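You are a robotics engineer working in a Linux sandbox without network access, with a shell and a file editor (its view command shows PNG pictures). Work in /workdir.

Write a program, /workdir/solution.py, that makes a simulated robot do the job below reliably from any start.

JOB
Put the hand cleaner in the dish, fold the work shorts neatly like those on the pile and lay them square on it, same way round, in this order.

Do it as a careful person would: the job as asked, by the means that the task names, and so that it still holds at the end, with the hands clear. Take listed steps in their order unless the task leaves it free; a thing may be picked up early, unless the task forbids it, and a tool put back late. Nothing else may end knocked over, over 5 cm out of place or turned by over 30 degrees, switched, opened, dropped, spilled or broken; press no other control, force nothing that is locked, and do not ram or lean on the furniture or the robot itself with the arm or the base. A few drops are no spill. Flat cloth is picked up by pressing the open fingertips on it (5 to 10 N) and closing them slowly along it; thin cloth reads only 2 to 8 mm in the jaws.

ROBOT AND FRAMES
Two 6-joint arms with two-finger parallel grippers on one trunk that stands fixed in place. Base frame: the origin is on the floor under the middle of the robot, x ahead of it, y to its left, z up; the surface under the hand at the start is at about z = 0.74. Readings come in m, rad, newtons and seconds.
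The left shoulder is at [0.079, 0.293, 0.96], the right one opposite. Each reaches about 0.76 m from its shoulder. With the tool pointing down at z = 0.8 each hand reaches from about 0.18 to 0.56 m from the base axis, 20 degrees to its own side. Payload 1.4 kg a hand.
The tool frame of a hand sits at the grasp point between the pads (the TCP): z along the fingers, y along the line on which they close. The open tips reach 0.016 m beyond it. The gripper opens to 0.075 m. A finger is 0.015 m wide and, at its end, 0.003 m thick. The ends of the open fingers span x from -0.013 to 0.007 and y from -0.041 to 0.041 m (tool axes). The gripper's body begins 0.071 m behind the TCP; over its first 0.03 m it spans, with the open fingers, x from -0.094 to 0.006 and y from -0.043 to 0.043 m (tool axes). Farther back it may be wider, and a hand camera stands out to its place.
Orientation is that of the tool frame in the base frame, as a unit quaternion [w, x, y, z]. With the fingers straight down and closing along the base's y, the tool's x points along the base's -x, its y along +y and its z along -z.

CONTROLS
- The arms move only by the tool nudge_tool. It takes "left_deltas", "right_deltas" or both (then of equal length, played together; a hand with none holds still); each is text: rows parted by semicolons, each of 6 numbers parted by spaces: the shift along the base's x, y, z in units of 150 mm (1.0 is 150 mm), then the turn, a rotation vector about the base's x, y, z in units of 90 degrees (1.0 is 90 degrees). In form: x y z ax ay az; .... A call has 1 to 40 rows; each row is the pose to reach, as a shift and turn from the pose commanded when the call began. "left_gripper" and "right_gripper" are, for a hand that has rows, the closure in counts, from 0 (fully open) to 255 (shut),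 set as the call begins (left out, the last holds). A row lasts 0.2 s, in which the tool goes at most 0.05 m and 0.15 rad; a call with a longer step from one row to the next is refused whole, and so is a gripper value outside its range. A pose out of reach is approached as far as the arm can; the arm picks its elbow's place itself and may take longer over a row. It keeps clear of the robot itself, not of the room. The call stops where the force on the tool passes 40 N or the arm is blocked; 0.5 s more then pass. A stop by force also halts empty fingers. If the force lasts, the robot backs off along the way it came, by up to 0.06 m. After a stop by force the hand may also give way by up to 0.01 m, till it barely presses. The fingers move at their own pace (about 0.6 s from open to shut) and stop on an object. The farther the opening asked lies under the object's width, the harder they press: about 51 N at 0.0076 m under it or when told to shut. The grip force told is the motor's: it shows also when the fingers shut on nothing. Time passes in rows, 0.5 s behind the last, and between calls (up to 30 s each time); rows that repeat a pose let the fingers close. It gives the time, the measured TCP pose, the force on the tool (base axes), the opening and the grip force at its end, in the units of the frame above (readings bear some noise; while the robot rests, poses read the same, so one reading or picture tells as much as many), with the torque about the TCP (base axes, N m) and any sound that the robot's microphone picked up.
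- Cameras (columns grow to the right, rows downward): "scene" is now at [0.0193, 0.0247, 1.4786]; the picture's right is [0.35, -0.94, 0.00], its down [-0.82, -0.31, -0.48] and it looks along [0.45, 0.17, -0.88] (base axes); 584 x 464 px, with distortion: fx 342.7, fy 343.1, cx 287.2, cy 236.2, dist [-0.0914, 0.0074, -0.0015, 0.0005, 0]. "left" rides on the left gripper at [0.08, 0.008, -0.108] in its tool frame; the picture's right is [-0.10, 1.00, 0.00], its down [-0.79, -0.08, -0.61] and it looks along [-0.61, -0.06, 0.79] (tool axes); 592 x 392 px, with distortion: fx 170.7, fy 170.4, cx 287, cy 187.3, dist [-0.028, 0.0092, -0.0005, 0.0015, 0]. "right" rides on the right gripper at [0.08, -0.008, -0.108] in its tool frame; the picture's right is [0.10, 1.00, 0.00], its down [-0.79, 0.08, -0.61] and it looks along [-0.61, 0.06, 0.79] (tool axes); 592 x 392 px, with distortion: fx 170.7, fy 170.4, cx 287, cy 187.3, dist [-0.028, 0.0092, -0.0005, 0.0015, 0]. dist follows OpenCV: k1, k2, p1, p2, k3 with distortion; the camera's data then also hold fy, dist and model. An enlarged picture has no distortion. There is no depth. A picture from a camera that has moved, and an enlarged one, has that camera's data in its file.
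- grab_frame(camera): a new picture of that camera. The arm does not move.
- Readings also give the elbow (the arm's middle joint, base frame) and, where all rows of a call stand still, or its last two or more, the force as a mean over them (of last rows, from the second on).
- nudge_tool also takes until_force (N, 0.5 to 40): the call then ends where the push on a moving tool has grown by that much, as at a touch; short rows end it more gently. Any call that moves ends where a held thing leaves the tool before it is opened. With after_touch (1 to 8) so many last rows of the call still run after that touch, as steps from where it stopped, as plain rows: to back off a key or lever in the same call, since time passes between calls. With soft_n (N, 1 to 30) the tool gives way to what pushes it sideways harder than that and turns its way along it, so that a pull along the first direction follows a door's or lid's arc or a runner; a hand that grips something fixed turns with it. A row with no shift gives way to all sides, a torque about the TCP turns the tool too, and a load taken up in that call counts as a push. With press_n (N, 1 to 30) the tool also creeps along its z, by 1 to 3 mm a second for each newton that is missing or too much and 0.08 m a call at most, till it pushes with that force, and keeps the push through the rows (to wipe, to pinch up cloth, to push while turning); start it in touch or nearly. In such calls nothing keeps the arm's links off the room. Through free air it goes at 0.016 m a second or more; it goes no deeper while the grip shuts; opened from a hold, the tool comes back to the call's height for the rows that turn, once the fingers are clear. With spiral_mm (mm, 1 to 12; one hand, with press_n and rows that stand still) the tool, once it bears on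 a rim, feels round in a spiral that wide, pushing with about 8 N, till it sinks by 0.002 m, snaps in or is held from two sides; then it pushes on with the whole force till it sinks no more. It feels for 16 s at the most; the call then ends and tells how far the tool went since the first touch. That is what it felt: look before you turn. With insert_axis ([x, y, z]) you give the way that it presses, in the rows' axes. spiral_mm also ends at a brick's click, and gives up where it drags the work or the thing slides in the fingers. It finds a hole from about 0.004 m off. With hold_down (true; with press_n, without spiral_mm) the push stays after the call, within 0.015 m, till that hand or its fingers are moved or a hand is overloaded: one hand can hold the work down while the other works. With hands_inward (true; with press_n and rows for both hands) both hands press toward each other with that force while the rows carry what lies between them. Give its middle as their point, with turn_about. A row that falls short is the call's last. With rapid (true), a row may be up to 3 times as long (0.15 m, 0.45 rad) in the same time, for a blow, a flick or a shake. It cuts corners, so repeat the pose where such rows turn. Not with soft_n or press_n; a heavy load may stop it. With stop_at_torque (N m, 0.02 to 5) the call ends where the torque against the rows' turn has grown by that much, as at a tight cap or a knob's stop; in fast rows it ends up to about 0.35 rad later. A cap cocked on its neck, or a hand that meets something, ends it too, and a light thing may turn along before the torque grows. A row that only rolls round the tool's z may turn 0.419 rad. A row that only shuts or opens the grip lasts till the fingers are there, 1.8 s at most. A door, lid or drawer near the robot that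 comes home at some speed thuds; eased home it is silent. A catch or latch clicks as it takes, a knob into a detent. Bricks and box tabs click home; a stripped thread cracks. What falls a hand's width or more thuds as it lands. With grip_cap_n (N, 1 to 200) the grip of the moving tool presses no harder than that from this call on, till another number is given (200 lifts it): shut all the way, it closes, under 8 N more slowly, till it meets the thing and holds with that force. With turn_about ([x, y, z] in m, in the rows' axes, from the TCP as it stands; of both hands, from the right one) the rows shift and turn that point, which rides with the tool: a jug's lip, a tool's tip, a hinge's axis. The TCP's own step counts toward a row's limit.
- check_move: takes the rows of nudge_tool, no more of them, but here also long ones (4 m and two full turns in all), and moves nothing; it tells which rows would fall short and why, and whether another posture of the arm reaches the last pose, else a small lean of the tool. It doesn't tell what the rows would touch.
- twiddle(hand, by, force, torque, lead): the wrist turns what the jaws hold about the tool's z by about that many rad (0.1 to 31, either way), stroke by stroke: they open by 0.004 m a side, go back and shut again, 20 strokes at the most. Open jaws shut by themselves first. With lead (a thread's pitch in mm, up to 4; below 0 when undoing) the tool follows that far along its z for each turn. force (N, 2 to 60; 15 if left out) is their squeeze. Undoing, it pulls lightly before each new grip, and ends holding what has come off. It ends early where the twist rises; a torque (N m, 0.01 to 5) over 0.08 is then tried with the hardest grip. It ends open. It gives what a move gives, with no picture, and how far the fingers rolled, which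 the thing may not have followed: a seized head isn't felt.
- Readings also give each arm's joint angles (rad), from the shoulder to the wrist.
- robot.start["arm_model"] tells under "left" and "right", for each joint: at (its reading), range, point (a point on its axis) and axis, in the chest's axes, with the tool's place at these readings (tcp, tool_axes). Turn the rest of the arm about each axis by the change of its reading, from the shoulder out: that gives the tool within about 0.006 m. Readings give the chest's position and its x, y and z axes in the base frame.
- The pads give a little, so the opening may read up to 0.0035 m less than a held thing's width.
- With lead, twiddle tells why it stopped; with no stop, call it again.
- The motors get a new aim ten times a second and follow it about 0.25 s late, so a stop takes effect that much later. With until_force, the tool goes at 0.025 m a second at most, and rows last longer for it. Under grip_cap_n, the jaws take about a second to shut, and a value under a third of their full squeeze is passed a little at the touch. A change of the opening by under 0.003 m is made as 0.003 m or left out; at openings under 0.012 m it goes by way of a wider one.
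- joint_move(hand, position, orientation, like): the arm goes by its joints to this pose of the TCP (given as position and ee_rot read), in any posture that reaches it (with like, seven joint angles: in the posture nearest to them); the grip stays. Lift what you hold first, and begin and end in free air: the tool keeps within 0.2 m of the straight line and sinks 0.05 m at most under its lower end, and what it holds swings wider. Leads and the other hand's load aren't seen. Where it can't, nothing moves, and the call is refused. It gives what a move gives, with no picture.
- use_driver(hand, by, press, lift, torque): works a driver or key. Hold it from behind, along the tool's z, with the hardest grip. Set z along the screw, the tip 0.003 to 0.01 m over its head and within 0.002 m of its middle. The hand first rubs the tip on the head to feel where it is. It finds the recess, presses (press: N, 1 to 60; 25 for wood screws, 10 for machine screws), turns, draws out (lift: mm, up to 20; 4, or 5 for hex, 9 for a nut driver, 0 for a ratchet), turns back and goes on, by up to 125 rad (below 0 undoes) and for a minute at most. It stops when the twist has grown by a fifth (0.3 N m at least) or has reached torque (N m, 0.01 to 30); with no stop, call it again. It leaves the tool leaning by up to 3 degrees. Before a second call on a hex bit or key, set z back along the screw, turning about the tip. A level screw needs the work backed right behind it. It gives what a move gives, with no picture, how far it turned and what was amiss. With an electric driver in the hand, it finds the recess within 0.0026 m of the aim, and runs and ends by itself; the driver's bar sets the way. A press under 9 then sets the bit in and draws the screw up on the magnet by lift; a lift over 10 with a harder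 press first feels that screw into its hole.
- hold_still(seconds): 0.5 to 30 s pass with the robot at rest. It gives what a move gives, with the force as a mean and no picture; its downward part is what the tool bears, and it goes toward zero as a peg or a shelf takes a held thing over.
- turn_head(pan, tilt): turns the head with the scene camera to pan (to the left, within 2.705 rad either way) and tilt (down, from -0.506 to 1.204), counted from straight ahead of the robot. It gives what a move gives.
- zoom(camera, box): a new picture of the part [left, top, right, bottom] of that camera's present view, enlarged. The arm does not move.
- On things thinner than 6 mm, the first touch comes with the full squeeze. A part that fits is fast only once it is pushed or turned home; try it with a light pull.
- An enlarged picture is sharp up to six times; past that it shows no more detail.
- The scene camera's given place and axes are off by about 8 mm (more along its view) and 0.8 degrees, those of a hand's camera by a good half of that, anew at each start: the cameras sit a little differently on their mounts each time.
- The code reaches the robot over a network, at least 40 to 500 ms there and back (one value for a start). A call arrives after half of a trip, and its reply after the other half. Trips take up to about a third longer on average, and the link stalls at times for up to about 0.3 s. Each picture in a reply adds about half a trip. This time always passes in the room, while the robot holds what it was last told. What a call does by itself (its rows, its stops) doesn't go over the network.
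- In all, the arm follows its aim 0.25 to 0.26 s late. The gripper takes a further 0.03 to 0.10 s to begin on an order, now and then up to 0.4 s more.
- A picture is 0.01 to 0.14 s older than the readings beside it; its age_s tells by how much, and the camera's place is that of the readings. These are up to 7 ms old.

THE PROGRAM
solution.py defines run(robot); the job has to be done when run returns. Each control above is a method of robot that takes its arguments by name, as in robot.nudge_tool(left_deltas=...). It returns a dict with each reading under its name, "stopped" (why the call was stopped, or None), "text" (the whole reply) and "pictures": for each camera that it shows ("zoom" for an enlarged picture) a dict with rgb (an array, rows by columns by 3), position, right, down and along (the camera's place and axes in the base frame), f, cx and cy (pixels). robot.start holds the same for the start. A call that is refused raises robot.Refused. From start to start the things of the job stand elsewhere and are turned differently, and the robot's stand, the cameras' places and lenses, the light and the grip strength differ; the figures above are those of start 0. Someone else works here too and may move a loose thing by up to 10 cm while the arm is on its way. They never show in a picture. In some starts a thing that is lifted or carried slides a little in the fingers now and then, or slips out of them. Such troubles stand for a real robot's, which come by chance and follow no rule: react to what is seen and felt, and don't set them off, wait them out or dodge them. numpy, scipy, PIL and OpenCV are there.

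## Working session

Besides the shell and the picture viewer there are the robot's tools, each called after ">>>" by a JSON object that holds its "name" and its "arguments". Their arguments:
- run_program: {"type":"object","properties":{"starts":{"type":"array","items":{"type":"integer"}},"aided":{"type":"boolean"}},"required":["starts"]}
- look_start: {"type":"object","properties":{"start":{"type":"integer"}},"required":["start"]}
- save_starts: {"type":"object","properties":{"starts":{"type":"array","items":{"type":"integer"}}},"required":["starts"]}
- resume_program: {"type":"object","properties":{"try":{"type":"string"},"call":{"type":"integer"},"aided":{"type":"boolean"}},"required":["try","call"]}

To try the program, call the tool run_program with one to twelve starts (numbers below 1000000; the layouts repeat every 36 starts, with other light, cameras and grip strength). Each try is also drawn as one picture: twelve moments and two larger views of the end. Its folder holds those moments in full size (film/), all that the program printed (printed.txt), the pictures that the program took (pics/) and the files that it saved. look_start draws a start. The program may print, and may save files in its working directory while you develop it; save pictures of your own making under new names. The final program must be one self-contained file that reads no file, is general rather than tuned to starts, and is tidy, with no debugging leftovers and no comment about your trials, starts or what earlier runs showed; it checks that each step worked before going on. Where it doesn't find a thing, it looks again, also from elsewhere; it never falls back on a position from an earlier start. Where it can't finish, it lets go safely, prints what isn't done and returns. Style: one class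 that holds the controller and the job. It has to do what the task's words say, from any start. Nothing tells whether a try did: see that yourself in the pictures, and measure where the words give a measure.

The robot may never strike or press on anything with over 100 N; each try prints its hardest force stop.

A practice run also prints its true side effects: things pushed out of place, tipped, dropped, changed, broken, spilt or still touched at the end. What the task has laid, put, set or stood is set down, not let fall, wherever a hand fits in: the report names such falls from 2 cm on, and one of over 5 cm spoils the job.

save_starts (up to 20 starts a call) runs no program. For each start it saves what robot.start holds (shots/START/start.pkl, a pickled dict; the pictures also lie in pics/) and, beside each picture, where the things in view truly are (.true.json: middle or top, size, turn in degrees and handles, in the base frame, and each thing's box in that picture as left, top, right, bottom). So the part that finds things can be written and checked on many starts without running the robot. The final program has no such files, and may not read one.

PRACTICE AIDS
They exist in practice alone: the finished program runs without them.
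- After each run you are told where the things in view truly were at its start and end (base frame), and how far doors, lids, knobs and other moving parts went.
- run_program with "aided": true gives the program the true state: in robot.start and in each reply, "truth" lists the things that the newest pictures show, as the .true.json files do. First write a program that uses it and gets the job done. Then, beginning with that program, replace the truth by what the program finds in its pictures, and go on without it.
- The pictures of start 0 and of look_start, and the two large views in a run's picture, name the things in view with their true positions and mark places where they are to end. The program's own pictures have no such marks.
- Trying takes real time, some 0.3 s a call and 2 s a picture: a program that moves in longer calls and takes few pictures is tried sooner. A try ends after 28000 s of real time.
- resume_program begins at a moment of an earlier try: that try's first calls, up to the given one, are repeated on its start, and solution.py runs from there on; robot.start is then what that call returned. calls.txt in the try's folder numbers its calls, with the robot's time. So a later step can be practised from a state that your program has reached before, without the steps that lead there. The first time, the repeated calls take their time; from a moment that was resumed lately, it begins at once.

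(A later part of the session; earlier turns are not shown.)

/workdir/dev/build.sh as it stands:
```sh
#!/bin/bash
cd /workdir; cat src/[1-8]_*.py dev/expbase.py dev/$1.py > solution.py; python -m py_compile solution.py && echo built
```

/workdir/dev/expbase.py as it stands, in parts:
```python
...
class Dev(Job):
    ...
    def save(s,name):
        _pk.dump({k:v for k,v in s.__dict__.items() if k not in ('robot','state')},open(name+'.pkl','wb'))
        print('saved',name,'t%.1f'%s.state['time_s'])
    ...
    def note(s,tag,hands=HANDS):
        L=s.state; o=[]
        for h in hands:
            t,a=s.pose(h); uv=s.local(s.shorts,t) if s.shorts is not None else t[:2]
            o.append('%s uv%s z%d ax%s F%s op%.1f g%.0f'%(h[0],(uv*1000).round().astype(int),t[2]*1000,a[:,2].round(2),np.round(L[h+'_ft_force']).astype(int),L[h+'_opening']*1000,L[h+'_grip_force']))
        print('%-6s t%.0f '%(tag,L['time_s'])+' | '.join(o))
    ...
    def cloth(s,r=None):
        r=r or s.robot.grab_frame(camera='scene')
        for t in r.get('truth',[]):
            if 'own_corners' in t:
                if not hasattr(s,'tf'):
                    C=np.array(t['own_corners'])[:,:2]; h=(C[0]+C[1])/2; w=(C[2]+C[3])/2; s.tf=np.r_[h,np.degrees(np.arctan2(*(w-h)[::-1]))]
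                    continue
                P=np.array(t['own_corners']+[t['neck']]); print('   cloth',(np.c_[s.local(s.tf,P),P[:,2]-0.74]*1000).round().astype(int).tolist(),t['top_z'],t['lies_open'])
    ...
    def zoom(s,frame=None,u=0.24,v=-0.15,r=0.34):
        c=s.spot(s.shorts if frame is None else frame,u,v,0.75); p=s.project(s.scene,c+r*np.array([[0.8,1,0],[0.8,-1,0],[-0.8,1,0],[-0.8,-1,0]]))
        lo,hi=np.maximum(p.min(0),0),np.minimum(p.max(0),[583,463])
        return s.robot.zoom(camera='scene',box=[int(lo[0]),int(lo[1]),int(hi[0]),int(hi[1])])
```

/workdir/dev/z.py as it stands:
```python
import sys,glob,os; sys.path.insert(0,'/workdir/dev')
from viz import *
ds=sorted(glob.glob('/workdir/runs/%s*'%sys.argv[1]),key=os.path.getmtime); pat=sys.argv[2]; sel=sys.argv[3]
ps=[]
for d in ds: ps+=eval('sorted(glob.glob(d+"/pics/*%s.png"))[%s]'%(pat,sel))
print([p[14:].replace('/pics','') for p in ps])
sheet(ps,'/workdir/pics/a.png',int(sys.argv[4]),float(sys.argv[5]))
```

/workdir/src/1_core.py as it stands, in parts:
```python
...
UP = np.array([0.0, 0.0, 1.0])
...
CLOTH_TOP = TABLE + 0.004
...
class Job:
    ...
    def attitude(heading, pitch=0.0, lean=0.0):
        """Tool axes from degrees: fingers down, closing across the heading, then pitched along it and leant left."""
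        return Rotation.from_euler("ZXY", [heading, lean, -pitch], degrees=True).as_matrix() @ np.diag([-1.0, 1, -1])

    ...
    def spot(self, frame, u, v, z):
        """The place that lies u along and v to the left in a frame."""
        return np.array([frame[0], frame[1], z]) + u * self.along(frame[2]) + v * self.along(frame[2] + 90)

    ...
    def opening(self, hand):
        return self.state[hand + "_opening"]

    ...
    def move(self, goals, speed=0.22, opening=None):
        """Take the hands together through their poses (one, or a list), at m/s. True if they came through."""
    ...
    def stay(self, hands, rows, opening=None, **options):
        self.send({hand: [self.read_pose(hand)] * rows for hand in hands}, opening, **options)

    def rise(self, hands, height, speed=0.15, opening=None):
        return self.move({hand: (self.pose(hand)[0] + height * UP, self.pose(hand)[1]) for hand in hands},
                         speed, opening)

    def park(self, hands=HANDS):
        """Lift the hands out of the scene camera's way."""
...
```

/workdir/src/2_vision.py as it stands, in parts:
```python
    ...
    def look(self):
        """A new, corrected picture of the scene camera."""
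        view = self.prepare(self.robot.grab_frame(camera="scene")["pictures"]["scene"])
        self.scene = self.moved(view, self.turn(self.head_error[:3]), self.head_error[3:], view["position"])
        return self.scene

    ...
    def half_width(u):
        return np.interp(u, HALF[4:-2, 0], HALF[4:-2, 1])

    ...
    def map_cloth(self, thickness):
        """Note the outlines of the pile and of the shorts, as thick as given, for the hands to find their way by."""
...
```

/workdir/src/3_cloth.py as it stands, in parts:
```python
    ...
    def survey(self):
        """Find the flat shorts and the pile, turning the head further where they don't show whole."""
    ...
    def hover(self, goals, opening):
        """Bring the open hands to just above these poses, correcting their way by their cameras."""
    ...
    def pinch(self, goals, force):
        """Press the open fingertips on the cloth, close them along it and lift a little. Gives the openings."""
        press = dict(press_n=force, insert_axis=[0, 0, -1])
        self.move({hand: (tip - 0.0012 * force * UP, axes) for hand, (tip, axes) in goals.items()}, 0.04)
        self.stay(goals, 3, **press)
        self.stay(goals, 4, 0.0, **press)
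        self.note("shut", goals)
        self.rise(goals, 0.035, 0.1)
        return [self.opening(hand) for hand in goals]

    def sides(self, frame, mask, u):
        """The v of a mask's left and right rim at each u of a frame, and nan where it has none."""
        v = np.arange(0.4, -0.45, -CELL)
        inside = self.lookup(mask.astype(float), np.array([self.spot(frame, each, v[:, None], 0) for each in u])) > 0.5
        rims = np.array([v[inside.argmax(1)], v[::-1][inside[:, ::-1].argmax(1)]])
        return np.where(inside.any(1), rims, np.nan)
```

>>> {"name": "run_program", "arguments": {"starts": [7,31,17,4,34,25], "aided": true}}

```text
start 7: the program ran to its end; ended at 35 s after 21 calls; force stops 0; side effects: none; picture: runs/021_start7/film.png
truly, at the start (base frame, m): hand cleaner middle [0.321, -0.297, 0.798], turned -94.0 degrees; dish top [0.625, -0.252, 0.744], turned -127.0 degrees; blue work shorts middle [0.418, 0.19, 0.743], its own corners (two of the hem, then the upper outer ends) [[0.164, 0.494, 0.746], [0.197, -0.139, 0.746], [0.67, 0.004, 0.747], [0.649, 0.397, 0.751]], the middle of its top edge [0.66, 0.202, 0.742], 100% lying open; folded blue shorts middle [0.322, -0.341, 0.764], turned -93.0 degrees; folded blue shorts middle [0.302, -0.339, 0.748], turned -95.0 degrees; dish middle [0.625, -0.252, 0.75], turned -127.0 degrees
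truly, at the end (base frame, m): hand cleaner middle [0.321, -0.297, 0.798], turned -94.0 degrees; dish top [0.625, -0.252, 0.744], turned -127.0 degrees; blue work shorts middle [0.424, 0.069, 0.745], its own corners (two of the hem, then the upper outer ends) [[0.223, -0.007, 0.774], [0.198, -0.141, 0.742], [0.668, 0.009, 0.745], [0.666, 0.054, 0.755]], the middle of its top edge [0.654, 0.207, 0.742], 55% lying open
variant 0.06 0.06 35 0.06 0 True
   locate left True [-2.9 -0.9 -1.6] [ -2 -10   1] 1.00 153 shift [ -2 -10   1]
shut   t20 l uv[ 61 289] z745 ax[-0.    0.02 -1.  ] F[ 1  0 10] op4.3 g12
0.0036
saved pinched t20.8
laid   t28 l uv[  59 -269] z762 ax[ 0.13  0.28 -0.95] F[-5 13  0] op3.6 g8
   sides [[nan, nan, 10.0, 12.0, 14.0, 14.0, 14.0, 16.0], [nan, nan, -22.0, -256.0, -234.0, -208.0, -190.0, -192.0]]
   cloth [[26, -197, 26], [1, -319, 2], [479, -192, 5], [479, -147, 15], [474, 7, 2]] 0.778 0.55
   sides [[-14.0, -2.0, 12.0, 12.0, 14.0, 14.0, 16.0, 16.0], [-310.0, -302.0, -280.0, -256.0, -234.0, -210.0, -190.0, -192.0]]
   cloth [[34, -186, 34], [2, -319, 2], [479, -192, 5], [479, -147, 15], [474, 7, 2]] 0.78 0.55

start 31: the program ran to its end; ended at 34 s after 21 calls; force stops 0; side effects: none; picture: runs/021_start31/film.png
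truly, at the start (base frame, m): hand cleaner middle [0.326, -0.234, 0.798], turned -95.0 degrees; dish top [0.62, -0.064, 0.744], turned -123.0 degrees; blue work shorts middle [0.421, 0.344, 0.743], its own corners (two of the hem, then the upper outer ends) [[0.154, 0.637, 0.746], [0.214, 0.006, 0.746], [0.68, 0.169, 0.747], [0.643, 0.56, 0.751]], the middle of its top edge [0.662, 0.367, 0.742], 100% lying open; folded blue shorts middle [0.326, -0.278, 0.764], turned -94.0 degrees; folded blue shorts middle [0.306, -0.274, 0.748], turned -96.0 degrees; dish middle [0.62, -0.064, 0.75], turned -123.0 degrees
truly, at the end (base frame, m): hand cleaner middle [0.326, -0.234, 0.798], turned -95.0 degrees; dish top [0.62, -0.064, 0.744], turned -123.0 degrees; blue work shorts middle [0.429, 0.219, 0.745], its own corners (two of the hem, then the upper outer ends) [[0.229, 0.024, 0.76], [0.212, 0.003, 0.742], [0.674, 0.174, 0.745], [0.675, 0.224, 0.754]], the middle of its top edge [0.65, 0.371, 0.742], 54% lying open
variant 0.06 0.06 35 0.06 0 True
   locate left True [-3.  -0.5 -2.2] [12 -8  1] 0.93 262 shift [12 -8  1]
shut   t20 l uv[ 59 286] z745 ax[-0.01  0.   -1.  ] F[-1 -2 10] op6.2 g18
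0.0062
saved pinched t20.7
laid   t27 l uv[  57 -271] z763 ax[-0.17  0.54 -0.82] F[0 2 0] op3.4 g60
   sides [[nan, nan, 4.0, 10.0, 12.0, 16.0, 18.0, 18.0], [nan, nan, -30.0, -56.0, -94.0, -132.0, -158.0, -188.0]]
   cloth [[20, -222, 34], [-1, -320, 2], [475, -191, 5], [480, -141, 14], [469, 8, 2]] 0.788 0.54
   sides [[-26.0, -12.0, 4.0, 10.0, 12.0, 16.0, 18.0, 18.0], [-314.0, -308.0, -280.0, -256.0, -236.0, -210.0, -192.0, -190.0]]
   cloth [[18, -300, 20], [-1, -320, 2], [475, -191, 5], [480, -141, 14], [469, 8, 2]] 0.765 0.54

start 17: the program ran to its end; ended at 32 s after 21 calls; force stops 0; side effects: none; picture: runs/021_start17/film.png
truly, at the start (base frame, m): hand cleaner middle [0.374, -0.354, 0.798], turned -91.0 degrees; dish top [0.623, -0.23, 0.744], turned -93.0 degrees; blue work shorts middle [0.468, 0.14, 0.743], its own corners (two of the hem, then the upper outer ends) [[0.214, 0.444, 0.746], [0.247, -0.189, 0.746], [0.72, -0.046, 0.747], [0.699, 0.347, 0.751]], the middle of its top edge [0.71, 0.152, 0.742], 100% lying open; folded blue shorts middle [0.378, -0.398, 0.764], turned -90.0 degrees; folded blue shorts middle [0.358, -0.4, 0.748], turned -92.0 degrees
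truly, at the end (base frame, m): hand cleaner middle [0.374, -0.354, 0.798], turned -91.0 degrees; dish top [0.623, -0.23, 0.744], turned -93.0 degrees; blue work shorts middle [0.462, 0.0, 0.745], its own corners (two of the hem, then the upper outer ends) [[0.264, -0.188, 0.768], [0.238, -0.203, 0.742], [0.706, -0.045, 0.745], [0.708, -0.001, 0.754]], the middle of its top edge [0.684, 0.154, 0.742], 53% lying open; folded blue shorts middle [0.378, -0.398, 0.764], turned -90.0 degrees
variant 0.06 0.06 35 0.06 0 True
   locate left True [ 0.4 -1.1  1.9] [11 10  0] 0.99 230 shift [11 10  0]
shut   t16 l uv[ 61 283] z741 ax[-0. -0. -1.] F[ 0  0 12] op3.6 g40
0.0035
saved pinched t17.2
laid   t24 l uv[  58 -267] z762 ax[ 0.21  0.15 -0.97] F[-5 10  1] op3.4 g38
   sides [[nan, nan, nan, 2.0, 2.0, 8.0, 10.0, 6.0], [nan, nan, nan, -258.0, -234.0, -208.0, -194.0, -186.0]]
   cloth [[26, -236, 16], [-8, -330, 2], [467, -195, 5], [471, -152, 14], [454, 4, 2]] 0.776 0.53
   sides [[-48.0, -30.0, -6.0, 2.0, 4.0, 8.0, 10.0, 6.0], [-318.0, -310.0, -286.0, -258.0, -234.0, -206.0, -194.0, -186.0]]
   cloth [[18, -317, 28], [-8, -330, 2], [467, -195, 5], [471, -151, 14], [454, 5, 2]] 0.77 0.53

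start 4: the program ran to its end; ended at 37 s after 21 calls; force stops 0; side effects: none; picture: runs/021_start4/film.png
truly, at the start (base frame, m): hand cleaner middle [0.424, -0.208, 0.798], turned -90.0 degrees; dish top [0.695, -0.129, 0.744], turned -79.0 degrees; blue work shorts middle [0.515, 0.355, 0.743], its own corners (two of the hem, then the upper outer ends) [[0.259, 0.657, 0.746], [0.297, 0.024, 0.746], [0.768, 0.171, 0.747], [0.744, 0.563, 0.751]], the middle of its top edge [0.757, 0.369, 0.742], 100% lying open; folded blue shorts middle [0.428, -0.252, 0.764], turned -89.0 degrees; folded blue shorts middle [0.409, -0.255, 0.748], turned -92.0 degrees; dish middle [0.695, -0.129, 0.75], turned -79.0 degrees
truly, at the end (base frame, m): hand cleaner middle [0.424, -0.208, 0.798], turned -90.0 degrees; dish top [0.695, -0.129, 0.744], turned -79.0 degrees; blue work shorts middle [0.508, 0.218, 0.745], its own corners (two of the hem, then the upper outer ends) [[0.308, 0.036, 0.773], [0.288, 0.006, 0.742], [0.753, 0.172, 0.745], [0.753, 0.225, 0.754]], the middle of its top edge [0.729, 0.369, 0.742], 54% lying open; folded blue shorts middle [0.428, -0.252, 0.764], turned -89.0 degrees
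variant 0.06 0.06 35 0.06 0 True
   locate left True [-0.1 -1.5 -1.1] [-7 11  0] 1.00 299 shift [-7 11  0]
shut   t19 l uv[ 61 285] z743 ax[-0.  0. -1.] F[-3 -3 10] op4.3 g41
0.0042
saved pinched t19.8
laid   t27 l uv[  58 -270] z761 ax[-0.    0.54 -0.84] F[-4  4  1] op4.0 g39
   sides [[nan, nan, -8.0, 2.0, 8.0, 12.0, 14.0, 12.0], [nan, nan, -38.0, -86.0, -238.0, -210.0, -196.0, -146.0]]
   cloth [[11, -258, 29], [-9, -335, 2], [465, -195, 5], [468, -143, 14], [452, 3, 2]] 0.783 0.54
   sides [[-46.0, -28.0, -8.0, 2.0, 8.0, 12.0, 14.0, 12.0], [-326.0, -318.0, -292.0, -262.0, -238.0, -210.0, -196.0, -146.0]]
   cloth [[13, -306, 33], [-9, -335, 2], [465, -195, 5], [468, -142, 14], [452, 3, 2]] 0.773 0.54

start 34: the program ran to its end; ended at 34 s after 20 calls; force stops 0; side effects: none; picture: runs/021_start34/film.png
truly, at the start (base frame, m): hand cleaner middle [0.321, -0.247, 0.798], turned -91.0 degrees; dish top [0.647, -0.164, 0.744], turned -91.0 degrees; blue work shorts middle [0.443, 0.31, 0.743], its own corners (two of the hem, then the upper outer ends) [[0.159, 0.586, 0.747], [0.258, -0.041, 0.746], [0.713, 0.151, 0.747], [0.651, 0.539, 0.751]], the middle of its top edge [0.682, 0.347, 0.742], 100% lying open; folded blue shorts middle [0.324, -0.291, 0.764], turned -90.0 degrees; folded blue shorts middle [0.305, -0.293, 0.748], turned -93.0 degrees
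truly, at the end (base frame, m): hand cleaner middle [0.321, -0.247, 0.798], turned -91.0 degrees; dish top [0.647, -0.164, 0.744], turned -91.0 degrees; blue work shorts middle [0.446, 0.167, 0.745], its own corners (two of the hem, then the upper outer ends) [[0.271, -0.046, 0.767], [0.249, -0.065, 0.742], [0.694, 0.149, 0.745], [0.69, 0.198, 0.754]], the middle of its top edge [0.649, 0.343, 0.742], 54% lying open
variant 0.06 0.06 35 0.06 0 True
   locate left True [ 2.1 -2.2  1.2] [10  3  0] 0.96 249 shift [10  3  0]
shut   t17 l uv[ 60 287] z742 ax[-0.01  0.   -1.  ] F[ 0  0 10] op3.6 g38
0.0032
saved pinched t17.9
laid   t25 l uv[  56 -270] z764 ax[-0.02  0.48 -0.88] F[-6 11  2] op3.2 g36
   sides [[nan, nan, -10.0, -0.0, 2.0, 10.0, 14.0, -0.0], [nan, nan, -42.0, -100.0, -230.0, -208.0, -198.0, -148.0]]
   cloth [[12, -266, 42], [-11, -340, 2], [461, -196, 5], [465, -147, 14], [446, 3, 2]] 0.787 0.54
   sides [[-50.0, -32.0, -10.0, -0.0, 2.0, 10.0, 14.0, -0.0], [-330.0, -320.0, -292.0, -260.0, -238.0, -208.0, -198.0, -148.0]]
   cloth [[14, -324, 27], [-11, -340, 2], [461, -196, 5], [465, -147, 14], [446, 3, 2]] 0.771 0.54

start 25: the program ran to its end; ended at 41 s after 21 calls; force stops 0; side effects: none; picture: runs/021_start25/film.png
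truly, at the start (base frame, m): hand cleaner middle [0.41, -0.282, 0.798], turned -88.0 degrees; dish top [0.719, -0.133, 0.744], turned -68.0 degrees; blue work shorts middle [0.518, 0.19, 0.743], its own corners (two of the hem, then the upper outer ends) [[0.264, 0.494, 0.746], [0.297, -0.139, 0.746], [0.77, 0.004, 0.747], [0.749, 0.396, 0.751]], the middle of its top edge [0.76, 0.202, 0.742], 100% lying open; folded blue shorts middle [0.416, -0.326, 0.764], turned -86.0 degrees; folded blue shorts middle [0.397, -0.327, 0.748], turned -89.0 degrees
truly, at the end (base frame, m): hand cleaner middle [0.411, -0.283, 0.798], turned -87.0 degrees; dish top [0.719, -0.133, 0.744], turned -68.0 degrees; blue work shorts middle [0.516, 0.193, 0.742], its own corners (two of the hem, then the upper outer ends) [[0.265, 0.496, 0.748], [0.298, -0.139, 0.745], [0.767, 0.007, 0.745], [0.745, 0.401, 0.75]], the middle of its top edge [0.756, 0.206, 0.742], 100% lying open; folded blue shorts middle [0.417, -0.326, 0.764], turned -86.0 degrees
variant 0.06 0.06 35 0.06 0 True
   locate left True [ 2.  -0.9  0.1] [-15   5   0] 1.00 201 shift [-15   5   0]
shut   t22 l uv[ 63 286] z742 ax[ 0. -0. -1.] F[-2 -2 12] op8.9 g14
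0.0085
saved pinched t22.9
   ! stopped in row 1 (left hand): the held thing left the tool; the commanded pose is now the measured one
laid   t32 l uv[  53 -320] z766 ax[ 0.27  0.1  -0.96] F[-3  5  2] op0.0 g28
   sides [[306.0, 298.0, 278.0, 256.0, 234.0, 210.0, 196.0, 196.0], [50.0, 34.0, -288.0, -256.0, -236.0, -212.0, -192.0, -194.0]]
   cloth [[-1, 319, 8], [3, -317, 5], [478, -193, 5], [474, 201, 10], [476, 6, 2]] 0.757 1.0
   sides [[306.0, 298.0, 278.0, 256.0, 234.0, 210.0, 196.0, 198.0], [-308.0, -302.0, -286.0, -256.0, -234.0, -212.0, -192.0, -194.0]]
   cloth [[-1, 319, 8], [3, -317, 5], [478, -193, 5], [474, 201, 10], [476, 6, 2]] 0.757 1.0
```

```bash
cd /workdir; python dev/z.py 021 zoom -2: 4 0.55
```

```text
['021_start25/019_zoom.png', '021_start25/025_zoom.png', '021_start34/018_zoom.png', '021_start34/024_zoom.png', '021_start17/019_zoom.png', '021_start17/025_zoom.png', '021_start4/019_zoom.png', '021_start4/025_zoom.png', '021_start31/019_zoom.png', '021_start31/025_zoom.png', '021_start7/019_zoom.png', '021_start7/025_zoom.png']
```

View /workdir/pics/a.png

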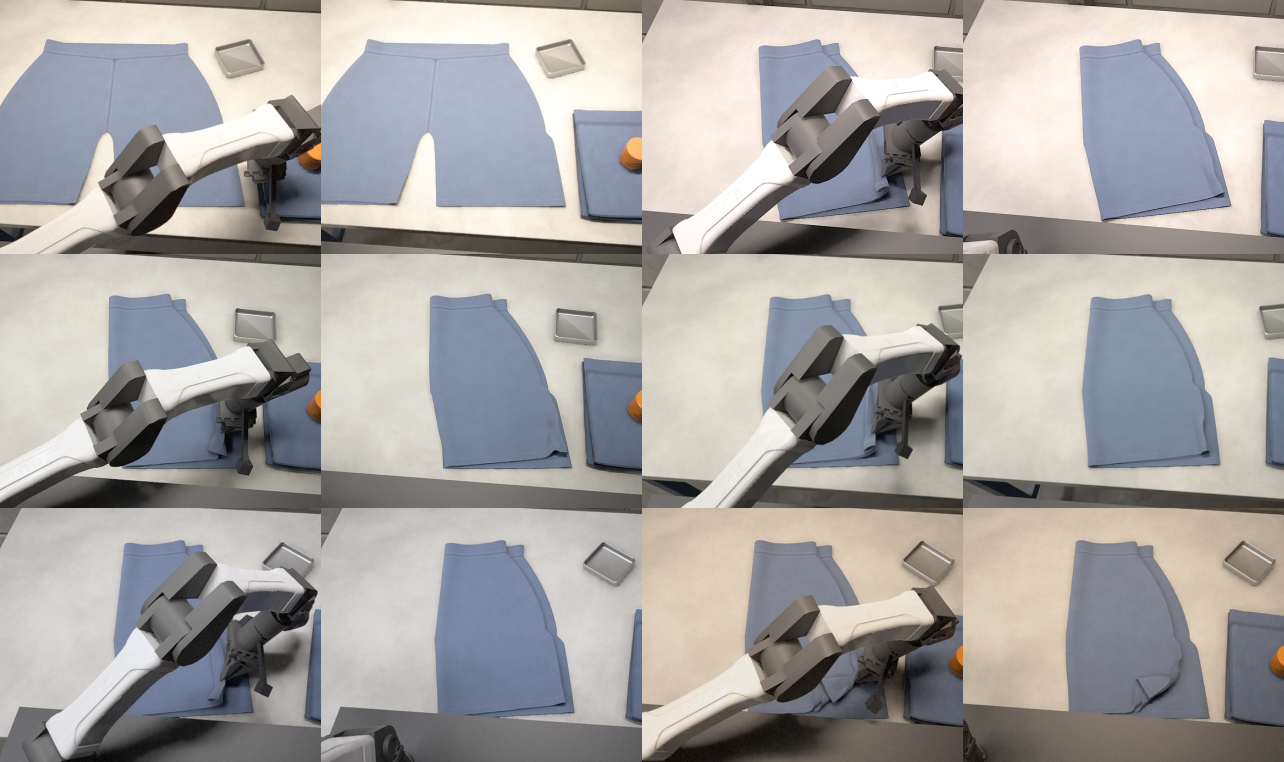

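```bash
cd /workdir; python - <<'EOF'
p='src/3_cloth.py'; s=open(p).read()
old=s[s.index("        self.stay(goals, 4, 0.0, **press)"):s.index("        return [self.opening(hand) for hand in goals]")]
new='''        self.stay(goals, 2, 0.0, **press)
        self.note("shut", goals)
        for _ in range(3):
            slack = [hand for hand in goals if self.state[hand + "_grip_force"] < 25 and self.opening(hand) > 0.001]
            if not slack:
                break
            self.stay(slack, 2, 0.0)
            self.note("again", goals)
        self.rise(goals, 0.035, 0.1)
'''
open(p,'w').write(s.replace(old,new))
EOF
cat > dev/e1.py <<'EOF'
def prof(s):
    s.look(); s.map_cloth(0.012); print('   sides',(s.sides(s.shorts,s.shorts_mask,[0.03,0.2,0.35,0.4,0.43])*1000).round().tolist())
def run(robot):
    s=Dev(robot); s.cloth(robot.start)
    u,hh,ln,b=0.075,0.05,30,0.03
    op,f=0.033,7
    print('variant',u,hh,ln,b, s.survey())
    a=s.shorts[2]; w=s.half_width(u); ins=op/2+0.007
    g=s.spot(s.shorts,u,w-ins,CLOTH_TOP); tw=0
    goal={'left':(g,s.attitude(a+tw))}
    s.move({'left':[(np.array([0.38,0.36,1.0]),s.attitude(0,25)),(goal['left'][0]+0.08*UP+[0.03,0,0],goal['left'][1])]})
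    for k in range(3):
        s.hover(goal,op)
        o=s.pinch(goal,f)[0]; print(o)
        if 0.0012<o: break
    s.save('pinched')
    def pose(uu,v,z,lean):
        p=s.spot(s.shorts,uu,v,z); return p,s.attitude(a+tw,np.interp(p[0],[0.22,0.28],[-22,0]),lean)
    path=[pose(u+du,v,z,l) for du,v,z,l in [(0.015,0.24,0.785,15),(b,0.16,0.757+hh,ln),(b,0.05,0.757+hh,ln),(b/2,-0.06,0.757+hh,ln),(0,-0.14,0.757+hh,ln),(-0.005,-0.21,0.797,ln)]]
    s.move({'left':path},0.15)
    end=-(w-0.028) if s.opening('left')>0.0028 else -(w+0.012)
    s.move({'left':pose(u-0.005,end,0.768,ln)},0.1); s.note('laid',['left']); prof(s); s.cloth(s.zoom())
    s.stay(['left'],2,0.03)
    t,ax=s.pose('left')
    s.move({'left':(t+0.06*UP-0.04*ax[:,2],ax)}); s.park(['left'])
    prof(s); s.cloth(s.zoom())
EOF
dev/build.sh e1
```

```text
built
```

>>> {"name": "run_program", "arguments": {"starts": [7,31,17,4,34,25], "aided": true}}

```text
start 7: the program ran to its end; ended at 30 s after 21 calls; force stops 0; side effects: none; picture: runs/022_start7/film.png
truly, at the start (base frame, m): hand cleaner middle [0.321, -0.297, 0.798], turned -94.0 degrees; dish top [0.625, -0.252, 0.744], turned -127.0 degrees; blue work shorts middle [0.418, 0.19, 0.743], its own corners (two of the hem, then the upper outer ends) [[0.164, 0.494, 0.746], [0.197, -0.139, 0.746], [0.67, 0.004, 0.747], [0.649, 0.397, 0.751]], the middle of its top edge [0.66, 0.202, 0.742], 100% lying open; folded blue shorts middle [0.322, -0.341, 0.764], turned -93.0 degrees; folded blue shorts middle [0.302, -0.339, 0.748], turned -95.0 degrees; dish middle [0.625, -0.252, 0.75], turned -127.0 degrees
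truly, at the end (base frame, m): hand cleaner middle [0.321, -0.297, 0.798], turned -94.0 degrees; dish top [0.625, -0.252, 0.744], turned -127.0 degrees; blue work shorts middle [0.418, 0.064, 0.745], its own corners (two of the hem, then the upper outer ends) [[0.227, -0.029, 0.769], [0.197, -0.142, 0.742], [0.664, 0.013, 0.745], [0.66, 0.05, 0.755]], the middle of its top edge [0.646, 0.211, 0.743], 54% lying open
variant 0.075 0.05 30 0.03 True
   locate left True [-2.9 -0.7 -1.9] [ 2 -9  1] 1.00 203 shift [ 2 -9  1]
shut   t15 l uv[ 74 288] z743 ax[-0. -0. -1.] F[-2 -1 10] op2.9 g58
0.0029
saved pinched t16.2
laid   t22 l uv[  70 -275] z772 ax[ 0.08  0.25 -0.96] F[-1  4  1] op2.9 g59
   sides [[nan, nan, 12.0, 14.0, 14.0], [nan, nan, -230.0, -202.0, -190.0]]
   cloth [[41, -196, 31], [1, -320, 2], [475, -188, 5], [473, -151, 15], [467, 11, 3]] 0.787 0.53
   sides [[-26.0, 6.0, 12.0, 14.0, 14.0], [-310.0, -278.0, -230.0, -202.0, -186.0]]
   cloth [[37, -208, 29], [1, -320, 2], [475, -188, 5], [473, -150, 15], [467, 11, 3]] 0.772 0.54

start 31: the program ran to its end; ended at 44 s after 31 calls; force stops 0; side effects: none; picture: runs/022_start31/film.png
truly, at the start (base frame, m): hand cleaner middle [0.326, -0.234, 0.798], turned -95.0 degrees; dish top [0.62, -0.064, 0.744], turned -123.0 degrees; blue work shorts middle [0.421, 0.344, 0.743], its own corners (two of the hem, then the upper outer ends) [[0.154, 0.637, 0.746], [0.214, 0.006, 0.746], [0.68, 0.169, 0.747], [0.643, 0.56, 0.751]], the middle of its top edge [0.662, 0.367, 0.742], 100% lying open; folded blue shorts middle [0.326, -0.278, 0.764], turned -94.0 degrees; folded blue shorts middle [0.306, -0.274, 0.748], turned -96.0 degrees; dish middle [0.62, -0.064, 0.75], turned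 -123.0 degrees
truly, at the end (base frame, m): hand cleaner middle [0.326, -0.234, 0.798], turned -95.0 degrees; dish top [0.62, -0.064, 0.744], turned -123.0 degrees; blue work shorts middle [0.427, 0.214, 0.745], its own corners (two of the hem, then the upper outer ends) [[0.23, 0.014, 0.76], [0.212, 0.001, 0.742], [0.675, 0.175, 0.745], [0.67, 0.219, 0.754]], the middle of its top edge [0.646, 0.372, 0.743], 53% lying open
variant 0.075 0.05 30 0.03 True
   locate left True [-2.9 -0.5 -2.4] [13 -8  0] 0.92 283 shift [13 -8  0]
shut   t15 l uv[ 74 290] z744 ax[-0.01  0.01 -1.  ] F[ 1 -2 10] op0.0 g45
0.0
   locate left True [ 0.1  0.6 -0.5] [1 0 1] 0.95 253 shift [14 -8  2]
shut   t27 l uv[ 74 284] z746 ax[-0.   -0.01 -1.  ] F[ 0 -1 12] op6.5 g16
again  t28 l uv[ 74 284] z746 ax[-0.   -0.01 -1.  ] F[ 0 -2 10] op6.5 g17
again  t29 l uv[ 74 284] z746 ax[-0.   -0.01 -1.  ] F[-1 -1 11] op6.5 g16
again  t30 l uv[ 74 284] z746 ax[-0.   -0.01 -1.  ] F[ 0 -2 11] op6.5 g17
0.0065
saved pinched t30.9
laid   t37 l uv[  71 -281] z768 ax[-0.06  0.5  -0.86] F[-4  7  1] op6.2 g14
   sides [[-60.0, -242.0, nan, nan, nan], [-316.0, -268.0, nan, nan, nan]]
   cloth [[21, -221, 28], [-1, -321, 2], [476, -190, 5], [475, -146, 14], [465, 9, 3]] 0.785 0.53
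   sides [[-34.0, -0.0, 10.0, 12.0, 14.0], [-316.0, -284.0, -236.0, -208.0, -194.0]]
   cloth [[18, -310, 20], [-1, -322, 2], [476, -190, 5], [475, -146, 14], [465, 9, 3]] 0.767 0.53

start 17: the program ran to its end; ended at 33 s after 21 calls; force stops 0; side effects: none; picture: runs/022_start17/film.png
truly, at the start (base frame, m): hand cleaner middle [0.374, -0.354, 0.798], turned -91.0 degrees; dish top [0.623, -0.23, 0.744], turned -93.0 degrees; blue work shorts middle [0.468, 0.14, 0.743], its own corners (two of the hem, then the upper outer ends) [[0.214, 0.444, 0.746], [0.247, -0.189, 0.746], [0.72, -0.046, 0.747], [0.699, 0.347, 0.751]], the middle of its top edge [0.71, 0.152, 0.742], 100% lying open; folded blue shorts middle [0.378, -0.398, 0.764], turned -90.0 degrees; folded blue shorts middle [0.358, -0.4, 0.748], turned -92.0 degrees
truly, at the end (base frame, m): hand cleaner middle [0.374, -0.354, 0.798], turned -91.0 degrees; dish top [0.623, -0.23, 0.744], turned -93.0 degrees; blue work shorts middle [0.458, -0.022, 0.746], its own corners (two of the hem, then the upper outer ends) [[0.272, -0.14, 0.764], [0.248, -0.229, 0.742], [0.707, -0.046, 0.744], [0.698, -0.035, 0.756]], the middle of its top edge [0.673, 0.146, 0.753], 51% lying open; folded blue shorts middle [0.378, -0.398, 0.764], turned -90.0 degrees
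variant 0.075 0.05 30 0.03 True
   locate left True [ 0.6 -1.5  1.6] [11 10  0] 1.00 225 shift [11 10  0]
shut   t16 l uv[ 75 287] z741 ax[-0.01 -0.   -1.  ] F[-1 -2 11] op2.5 g59
0.0024
saved pinched t17.6
laid   t24 l uv[  67 -306] z760 ax[ 0.25 -0.   -0.97] F[-4 10  1] op2.2 g59
   sides [[nan, nan, -16.0, -12.0, -8.0], [nan, nan, -244.0, -210.0, -198.0]]
   cloth [[29, -270, 14], [0, -357, 2], [468, -196, 4], [459, -185, 17], [443, -3, 14]] 0.787 0.51
   sides [[-74.0, -32.0, -16.0, -12.0, -6.0], [-346.0, -304.0, -244.0, -210.0, -198.0]]
   cloth [[29, -269, 24], [0, -357, 2], [468, -196, 4], [459, -185, 16], [443, -3, 13]] 0.77 0.51

start 4: the program ran to its end; ended at 44 s after 24 calls; force stops 0; side effects: none; picture: runs/022_start4/film.png
truly, at the start (base frame, m): hand cleaner middle [0.424, -0.208, 0.798], turned -90.0 degrees; dish top [0.695, -0.129, 0.744], turned -79.0 degrees; blue work shorts middle [0.515, 0.355, 0.743], its own corners (two of the hem, then the upper outer ends) [[0.259, 0.657, 0.746], [0.297, 0.024, 0.746], [0.768, 0.171, 0.747], [0.744, 0.563, 0.751]], the middle of its top edge [0.757, 0.369, 0.742], 100% lying open; folded blue shorts middle [0.428, -0.252, 0.764], turned -89.0 degrees; folded blue shorts middle [0.409, -0.255, 0.748], turned -92.0 degrees; dish middle [0.695, -0.129, 0.75], turned -79.0 degrees
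truly, at the end (base frame, m): hand cleaner middle [0.424, -0.208, 0.798], turned -90.0 degrees; dish top [0.695, -0.129, 0.744], turned -79.0 degrees; blue work shorts middle [0.493, 0.191, 0.747], its own corners (two of the hem, then the upper outer ends) [[0.323, -0.031, 0.761], [0.301, -0.04, 0.742], [0.748, 0.173, 0.745], [0.713, 0.244, 0.754]], the middle of its top edge [0.698, 0.363, 0.754], 52% lying open; folded blue shorts middle [0.428, -0.252, 0.764], turned -89.0 degrees
variant 0.075 0.05 30 0.03 True
   locate left True [-0.1 -1.5 -1.1] [-7 11  1] 1.00 238 shift [-7 11  1]
shut   t22 l uv[ 77 289] z743 ax[-0.01  0.01 -1.  ] F[ 1  1 10] op3.2 g16
again  t24 l uv[ 77 289] z743 ax[-0.01  0.01 -1.  ] F[ 1  0 10] op3.2 g17
again  t25 l uv[ 77 289] z743 ax[-0.01  0.01 -1.  ] F[ 1  0 11] op3.2 g16
again  t26 l uv[ 77 289] z743 ax[-0.01  0.01 -1.  ] F[ 1  1 11] op3.2 g16
0.0029
saved pinched t27.3
laid   t34 l uv[  70 -320] z770 ax[ 0.04  0.43 -0.9 ] F[1 1 0] op2.7 g14
   sides [[nan, -38.0, -8.0, 4.0, 8.0], [nan, -72.0, -250.0, -212.0, -200.0]]
   cloth [[7, -298, 28], [2, -381, 2], [460, -193, 5], [429, -120, 15], [421, -1, 14]] 0.793 0.52
   sides [[-90.0, -38.0, -8.0, 4.0, 10.0], [-372.0, -320.0, -250.0, -212.0, -200.0]]
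   cloth [[24, -373, 21], [2, -381, 2], [460, -193, 5], [429, -120, 14], [421, -1, 14]] 0.792 0.52

start 34: the program ran to its end; ended at 34 s after 20 calls; force stops 0; side effects: none; picture: runs/022_start34/film.png
truly, at the start (base frame, m): hand cleaner middle [0.321, -0.247, 0.798], turned -91.0 degrees; dish top [0.647, -0.164, 0.744], turned -91.0 degrees; blue work shorts middle [0.443, 0.31, 0.743], its own corners (two of the hem, then the upper outer ends) [[0.159, 0.586, 0.747], [0.258, -0.041, 0.746], [0.713, 0.151, 0.747], [0.651, 0.539, 0.751]], the middle of its top edge [0.682, 0.347, 0.742], 100% lying open; folded blue shorts middle [0.324, -0.291, 0.764], turned -90.0 degrees; folded blue shorts middle [0.305, -0.293, 0.748], turned -93.0 degrees
truly, at the end (base frame, m): hand cleaner middle [0.321, -0.247, 0.798], turned -91.0 degrees; dish top [0.647, -0.164, 0.744], turned -91.0 degrees; blue work shorts middle [0.433, 0.139, 0.748], its own corners (two of the hem, then the upper outer ends) [[0.287, -0.104, 0.762], [0.276, -0.117, 0.742], [0.689, 0.155, 0.745], [0.616, 0.249, 0.754]], the middle of its top edge [0.616, 0.339, 0.748], 52% lying open
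variant 0.075 0.05 30 0.03 True
   locate left True [ 2.  -2.1  1.3] [12  3 -1] 0.96 245 shift [12  3 -1]
shut   t17 l uv[ 74 290] z742 ax[-0.01  0.01 -1.  ] F[-1 -1 10] op2.0 g57
0.0019
saved pinched t18.0
laid   t25 l uv[  71 -319] z770 ax[ 0.02  0.36 -0.93] F[-7 12  1] op1.9 g57
   sides [[nan, -40.0, -8.0, -0.0, -4.0], [nan, -66.0, -248.0, -208.0, -194.0]]
   cloth [[10, -301, 28], [8, -395, 2], [457, -189, 5], [399, -86, 14], [413, 3, 9]] 0.782 0.52
   sides [[-96.0, -38.0, -6.0, -0.0, -0.0], [-384.0, -324.0, -248.0, -208.0, -194.0]]
   cloth [[21, -384, 22], [8, -395, 2], [457, -189, 5], [399, -85, 14], [413, 4, 8]] 0.781 0.52

start 25: the program ran to its end; ended at 54 s after 32 calls; force stops 0; side effects: none; picture: runs/022_start25/film.png
truly, at the start (base frame, m): hand cleaner middle [0.41, -0.282, 0.798], turned -88.0 degrees; dish top [0.719, -0.133, 0.744], turned -68.0 degrees; blue work shorts middle [0.518, 0.19, 0.743], its own corners (two of the hem, then the upper outer ends) [[0.264, 0.494, 0.746], [0.297, -0.139, 0.746], [0.77, 0.004, 0.747], [0.749, 0.396, 0.751]], the middle of its top edge [0.76, 0.202, 0.742], 100% lying open; folded blue shorts middle [0.416, -0.326, 0.764], turned -86.0 degrees; folded blue shorts middle [0.397, -0.327, 0.748], turned -89.0 degrees
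truly, at the end (base frame, m): hand cleaner middle [0.41, -0.282, 0.798], turned -88.0 degrees; dish top [0.719, -0.133, 0.744], turned -68.0 degrees; blue work shorts middle [0.512, 0.042, 0.745], its own corners (two of the hem, then the upper outer ends) [[0.309, -0.155, 0.763], [0.297, -0.165, 0.742], [0.761, 0.007, 0.745], [0.753, 0.035, 0.756]], the middle of its top edge [0.731, 0.204, 0.744], 52% lying open; folded blue shorts middle [0.416, -0.326, 0.764], turned -86.0 degrees
variant 0.075 0.05 30 0.03 True
   locate left True [ 2.  -0.9  0.1] [-14   5   0] 0.99 204 shift [-14   5   0]
shut   t18 l uv[ 80 287] z742 ax[ 0.01 -0.   -1.  ] F[-2  0  9] op0.0 g39
   ! stopped in row 2 (left hand): the held thing left the tool; the commanded pose is now the measured one
0.0
   locate left True [ 0.5 -3.3  0.3] [-4 -5  0] 0.87 287 shift [-19   0   0]
shut   t33 l uv[ 80 290] z742 ax[ 0.01  0.01 -1.  ] F[-2 -1 10] op6.0 g18
again  t34 l uv[ 80 290] z742 ax[ 0.01  0.01 -1.  ] F[-2 -1 10] op6.0 g18
again  t35 l uv[ 80 290] z742 ax[ 0.01  0.01 -1.  ] F[-1 -1 10] op6.0 g18
again  t37 l uv[ 80 290] z742 ax[ 0.01  0.01 -1.  ] F[-2 -2 10] op6.0 g18
0.0037
saved pinched t38.3
laid   t45 l uv[  72 -280] z767 ax[ 0.23  0.17 -0.96] F[ 3 -3 -2] op3.6 g51
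   sides [[nan, nan, -2.0, 4.0, 10.0], [nan, nan, -240.0, -208.0, -196.0]]
   cloth [[18, -257, 22], [0, -342, 2], [472, -193, 5], [465, -165, 16], [451, 5, 5]] 0.786 0.52
   sides [[-58.0, -14.0, 2.0, 4.0, 6.0], [-332.0, -296.0, -238.0, -208.0, -196.0]]
   cloth [[13, -333, 23], [0, -343, 2], [472, -193, 5], [465, -165, 16], [451, 5, 4]] 0.766 0.52
```

```bash
cd /workdir; python dev/z.py 022 zoom -2: 4 0.55
```

```text
['022_start7/019_zoom.png', '022_start7/025_zoom.png', '022_start34/018_zoom.png', '022_start34/024_zoom.png', '022_start17/019_zoom.png', '022_start17/025_zoom.png', '022_start4/023_zoom.png', '022_start4/029_zoom.png', '022_start25/033_zoom.png', '022_start25/039_zoom.png', '022_start31/031_zoom.png', '022_start31/037_zoom.png']
```

View /workdir/pics/a.png

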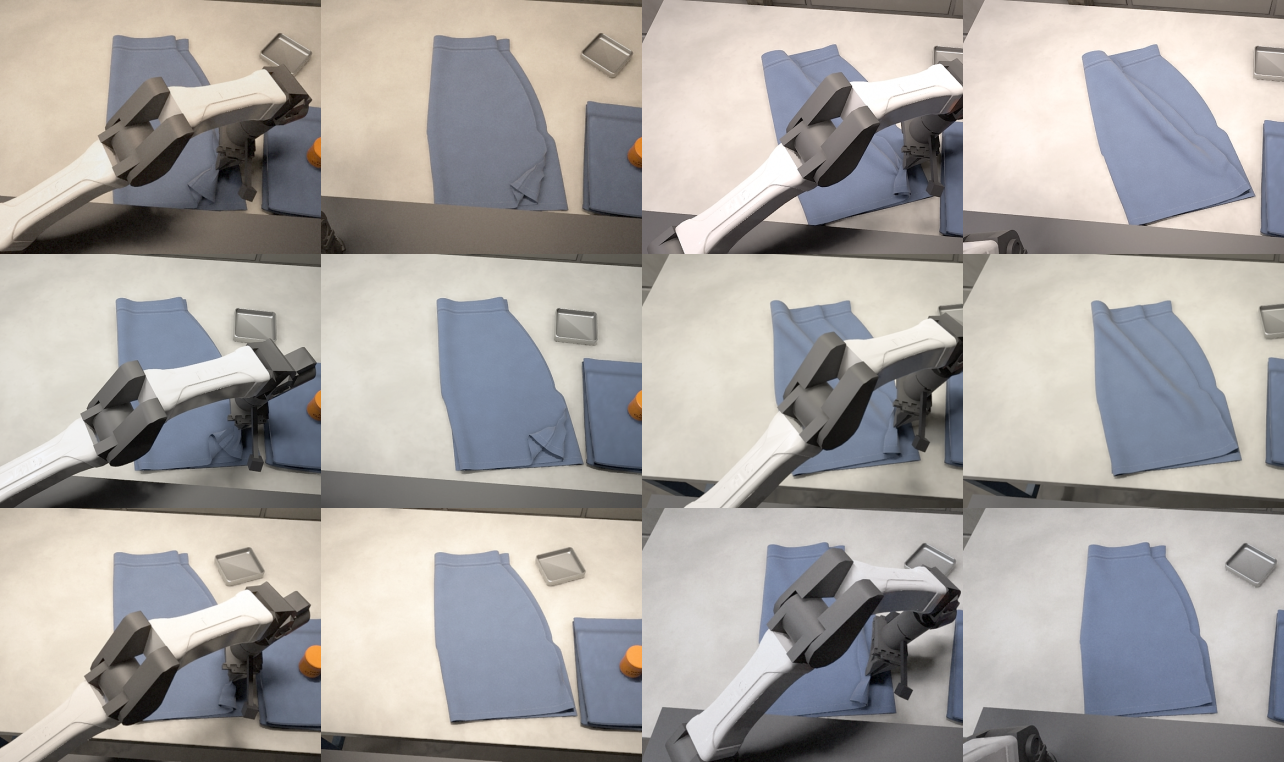

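```bash
cd /workdir; python - <<'EOF'
p='src/3_cloth.py'; s=open(p).read()
s=s.replace("        for _ in range(3):\n            slack","        for _ in range(1):\n            slack").replace("self.stay(slack, 2, 0.0)","self.stay(slack, 2, 0.0, grip_cap_n=45)")
open(p,'w').write(s)
EOF
cat > dev/e1.py <<'EOF'
def prof(s):
    s.look(); s.map_cloth(0.012); print('   sides',(s.sides(s.shorts,s.shorts_mask,[0.03,0.2,0.35,0.4,0.43])*1000).round().tolist())
def run(robot):
    s=Dev(robot); s.cloth(robot.start)
    u,hh,ln,b=0.04,0.075,30,0.10
    op,f=0.038,8
    print('variant',u,hh,ln,b, s.survey())
    a=s.shorts[2]; w=s.half_width(u); ins=op/2+0.007
    g=s.spot(s.shorts,u,w-ins,CLOTH_TOP); tw=0
    goal={'left':(g,s.attitude(a+tw))}
    s.move({'left':[(np.array([0.38,0.36,1.0]),s.attitude(0,25)),(goal['left'][0]+0.08*UP+[0.03,0,0],goal['left'][1])]})
    for k in range(3):
        s.hover(goal,op)
        o=s.pinch(goal,f)[0]; print(o)
        if 0.0012<o: break
    s.save('pinched')
    def pose(uu,v,z,lean):
        p=s.spot(s.shorts,uu,v,z); return p,s.attitude(a+tw,np.interp(p[0],[0.22,0.28],[-22,0]),lean)
    path=[pose(u+b*np.sin(th),(w-ins)*np.cos(th),0.757+hh*np.sin(th),ln*min(1,th/0.8)) for th in np.radians([30,45,60,90,120,140])]
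    s.move({'left':path},0.15)
    end=-(w-0.028) if s.opening('left')>0.0024 else -(w+0.0)
    s.move({'left':pose(u+0.005,end,0.768,ln)},0.1); s.note('laid',['left']); s.cloth(s.zoom())
    s.stay(['left'],2,0.03)
    t,ax=s.pose('left')
    s.move({'left':(t+0.06*UP-0.04*ax[:,2]+[0.02,0,0],ax)}); s.park(['left'])
    prof(s); s.cloth(s.zoom())
EOF
dev/build.sh e1
```

```text
built
```

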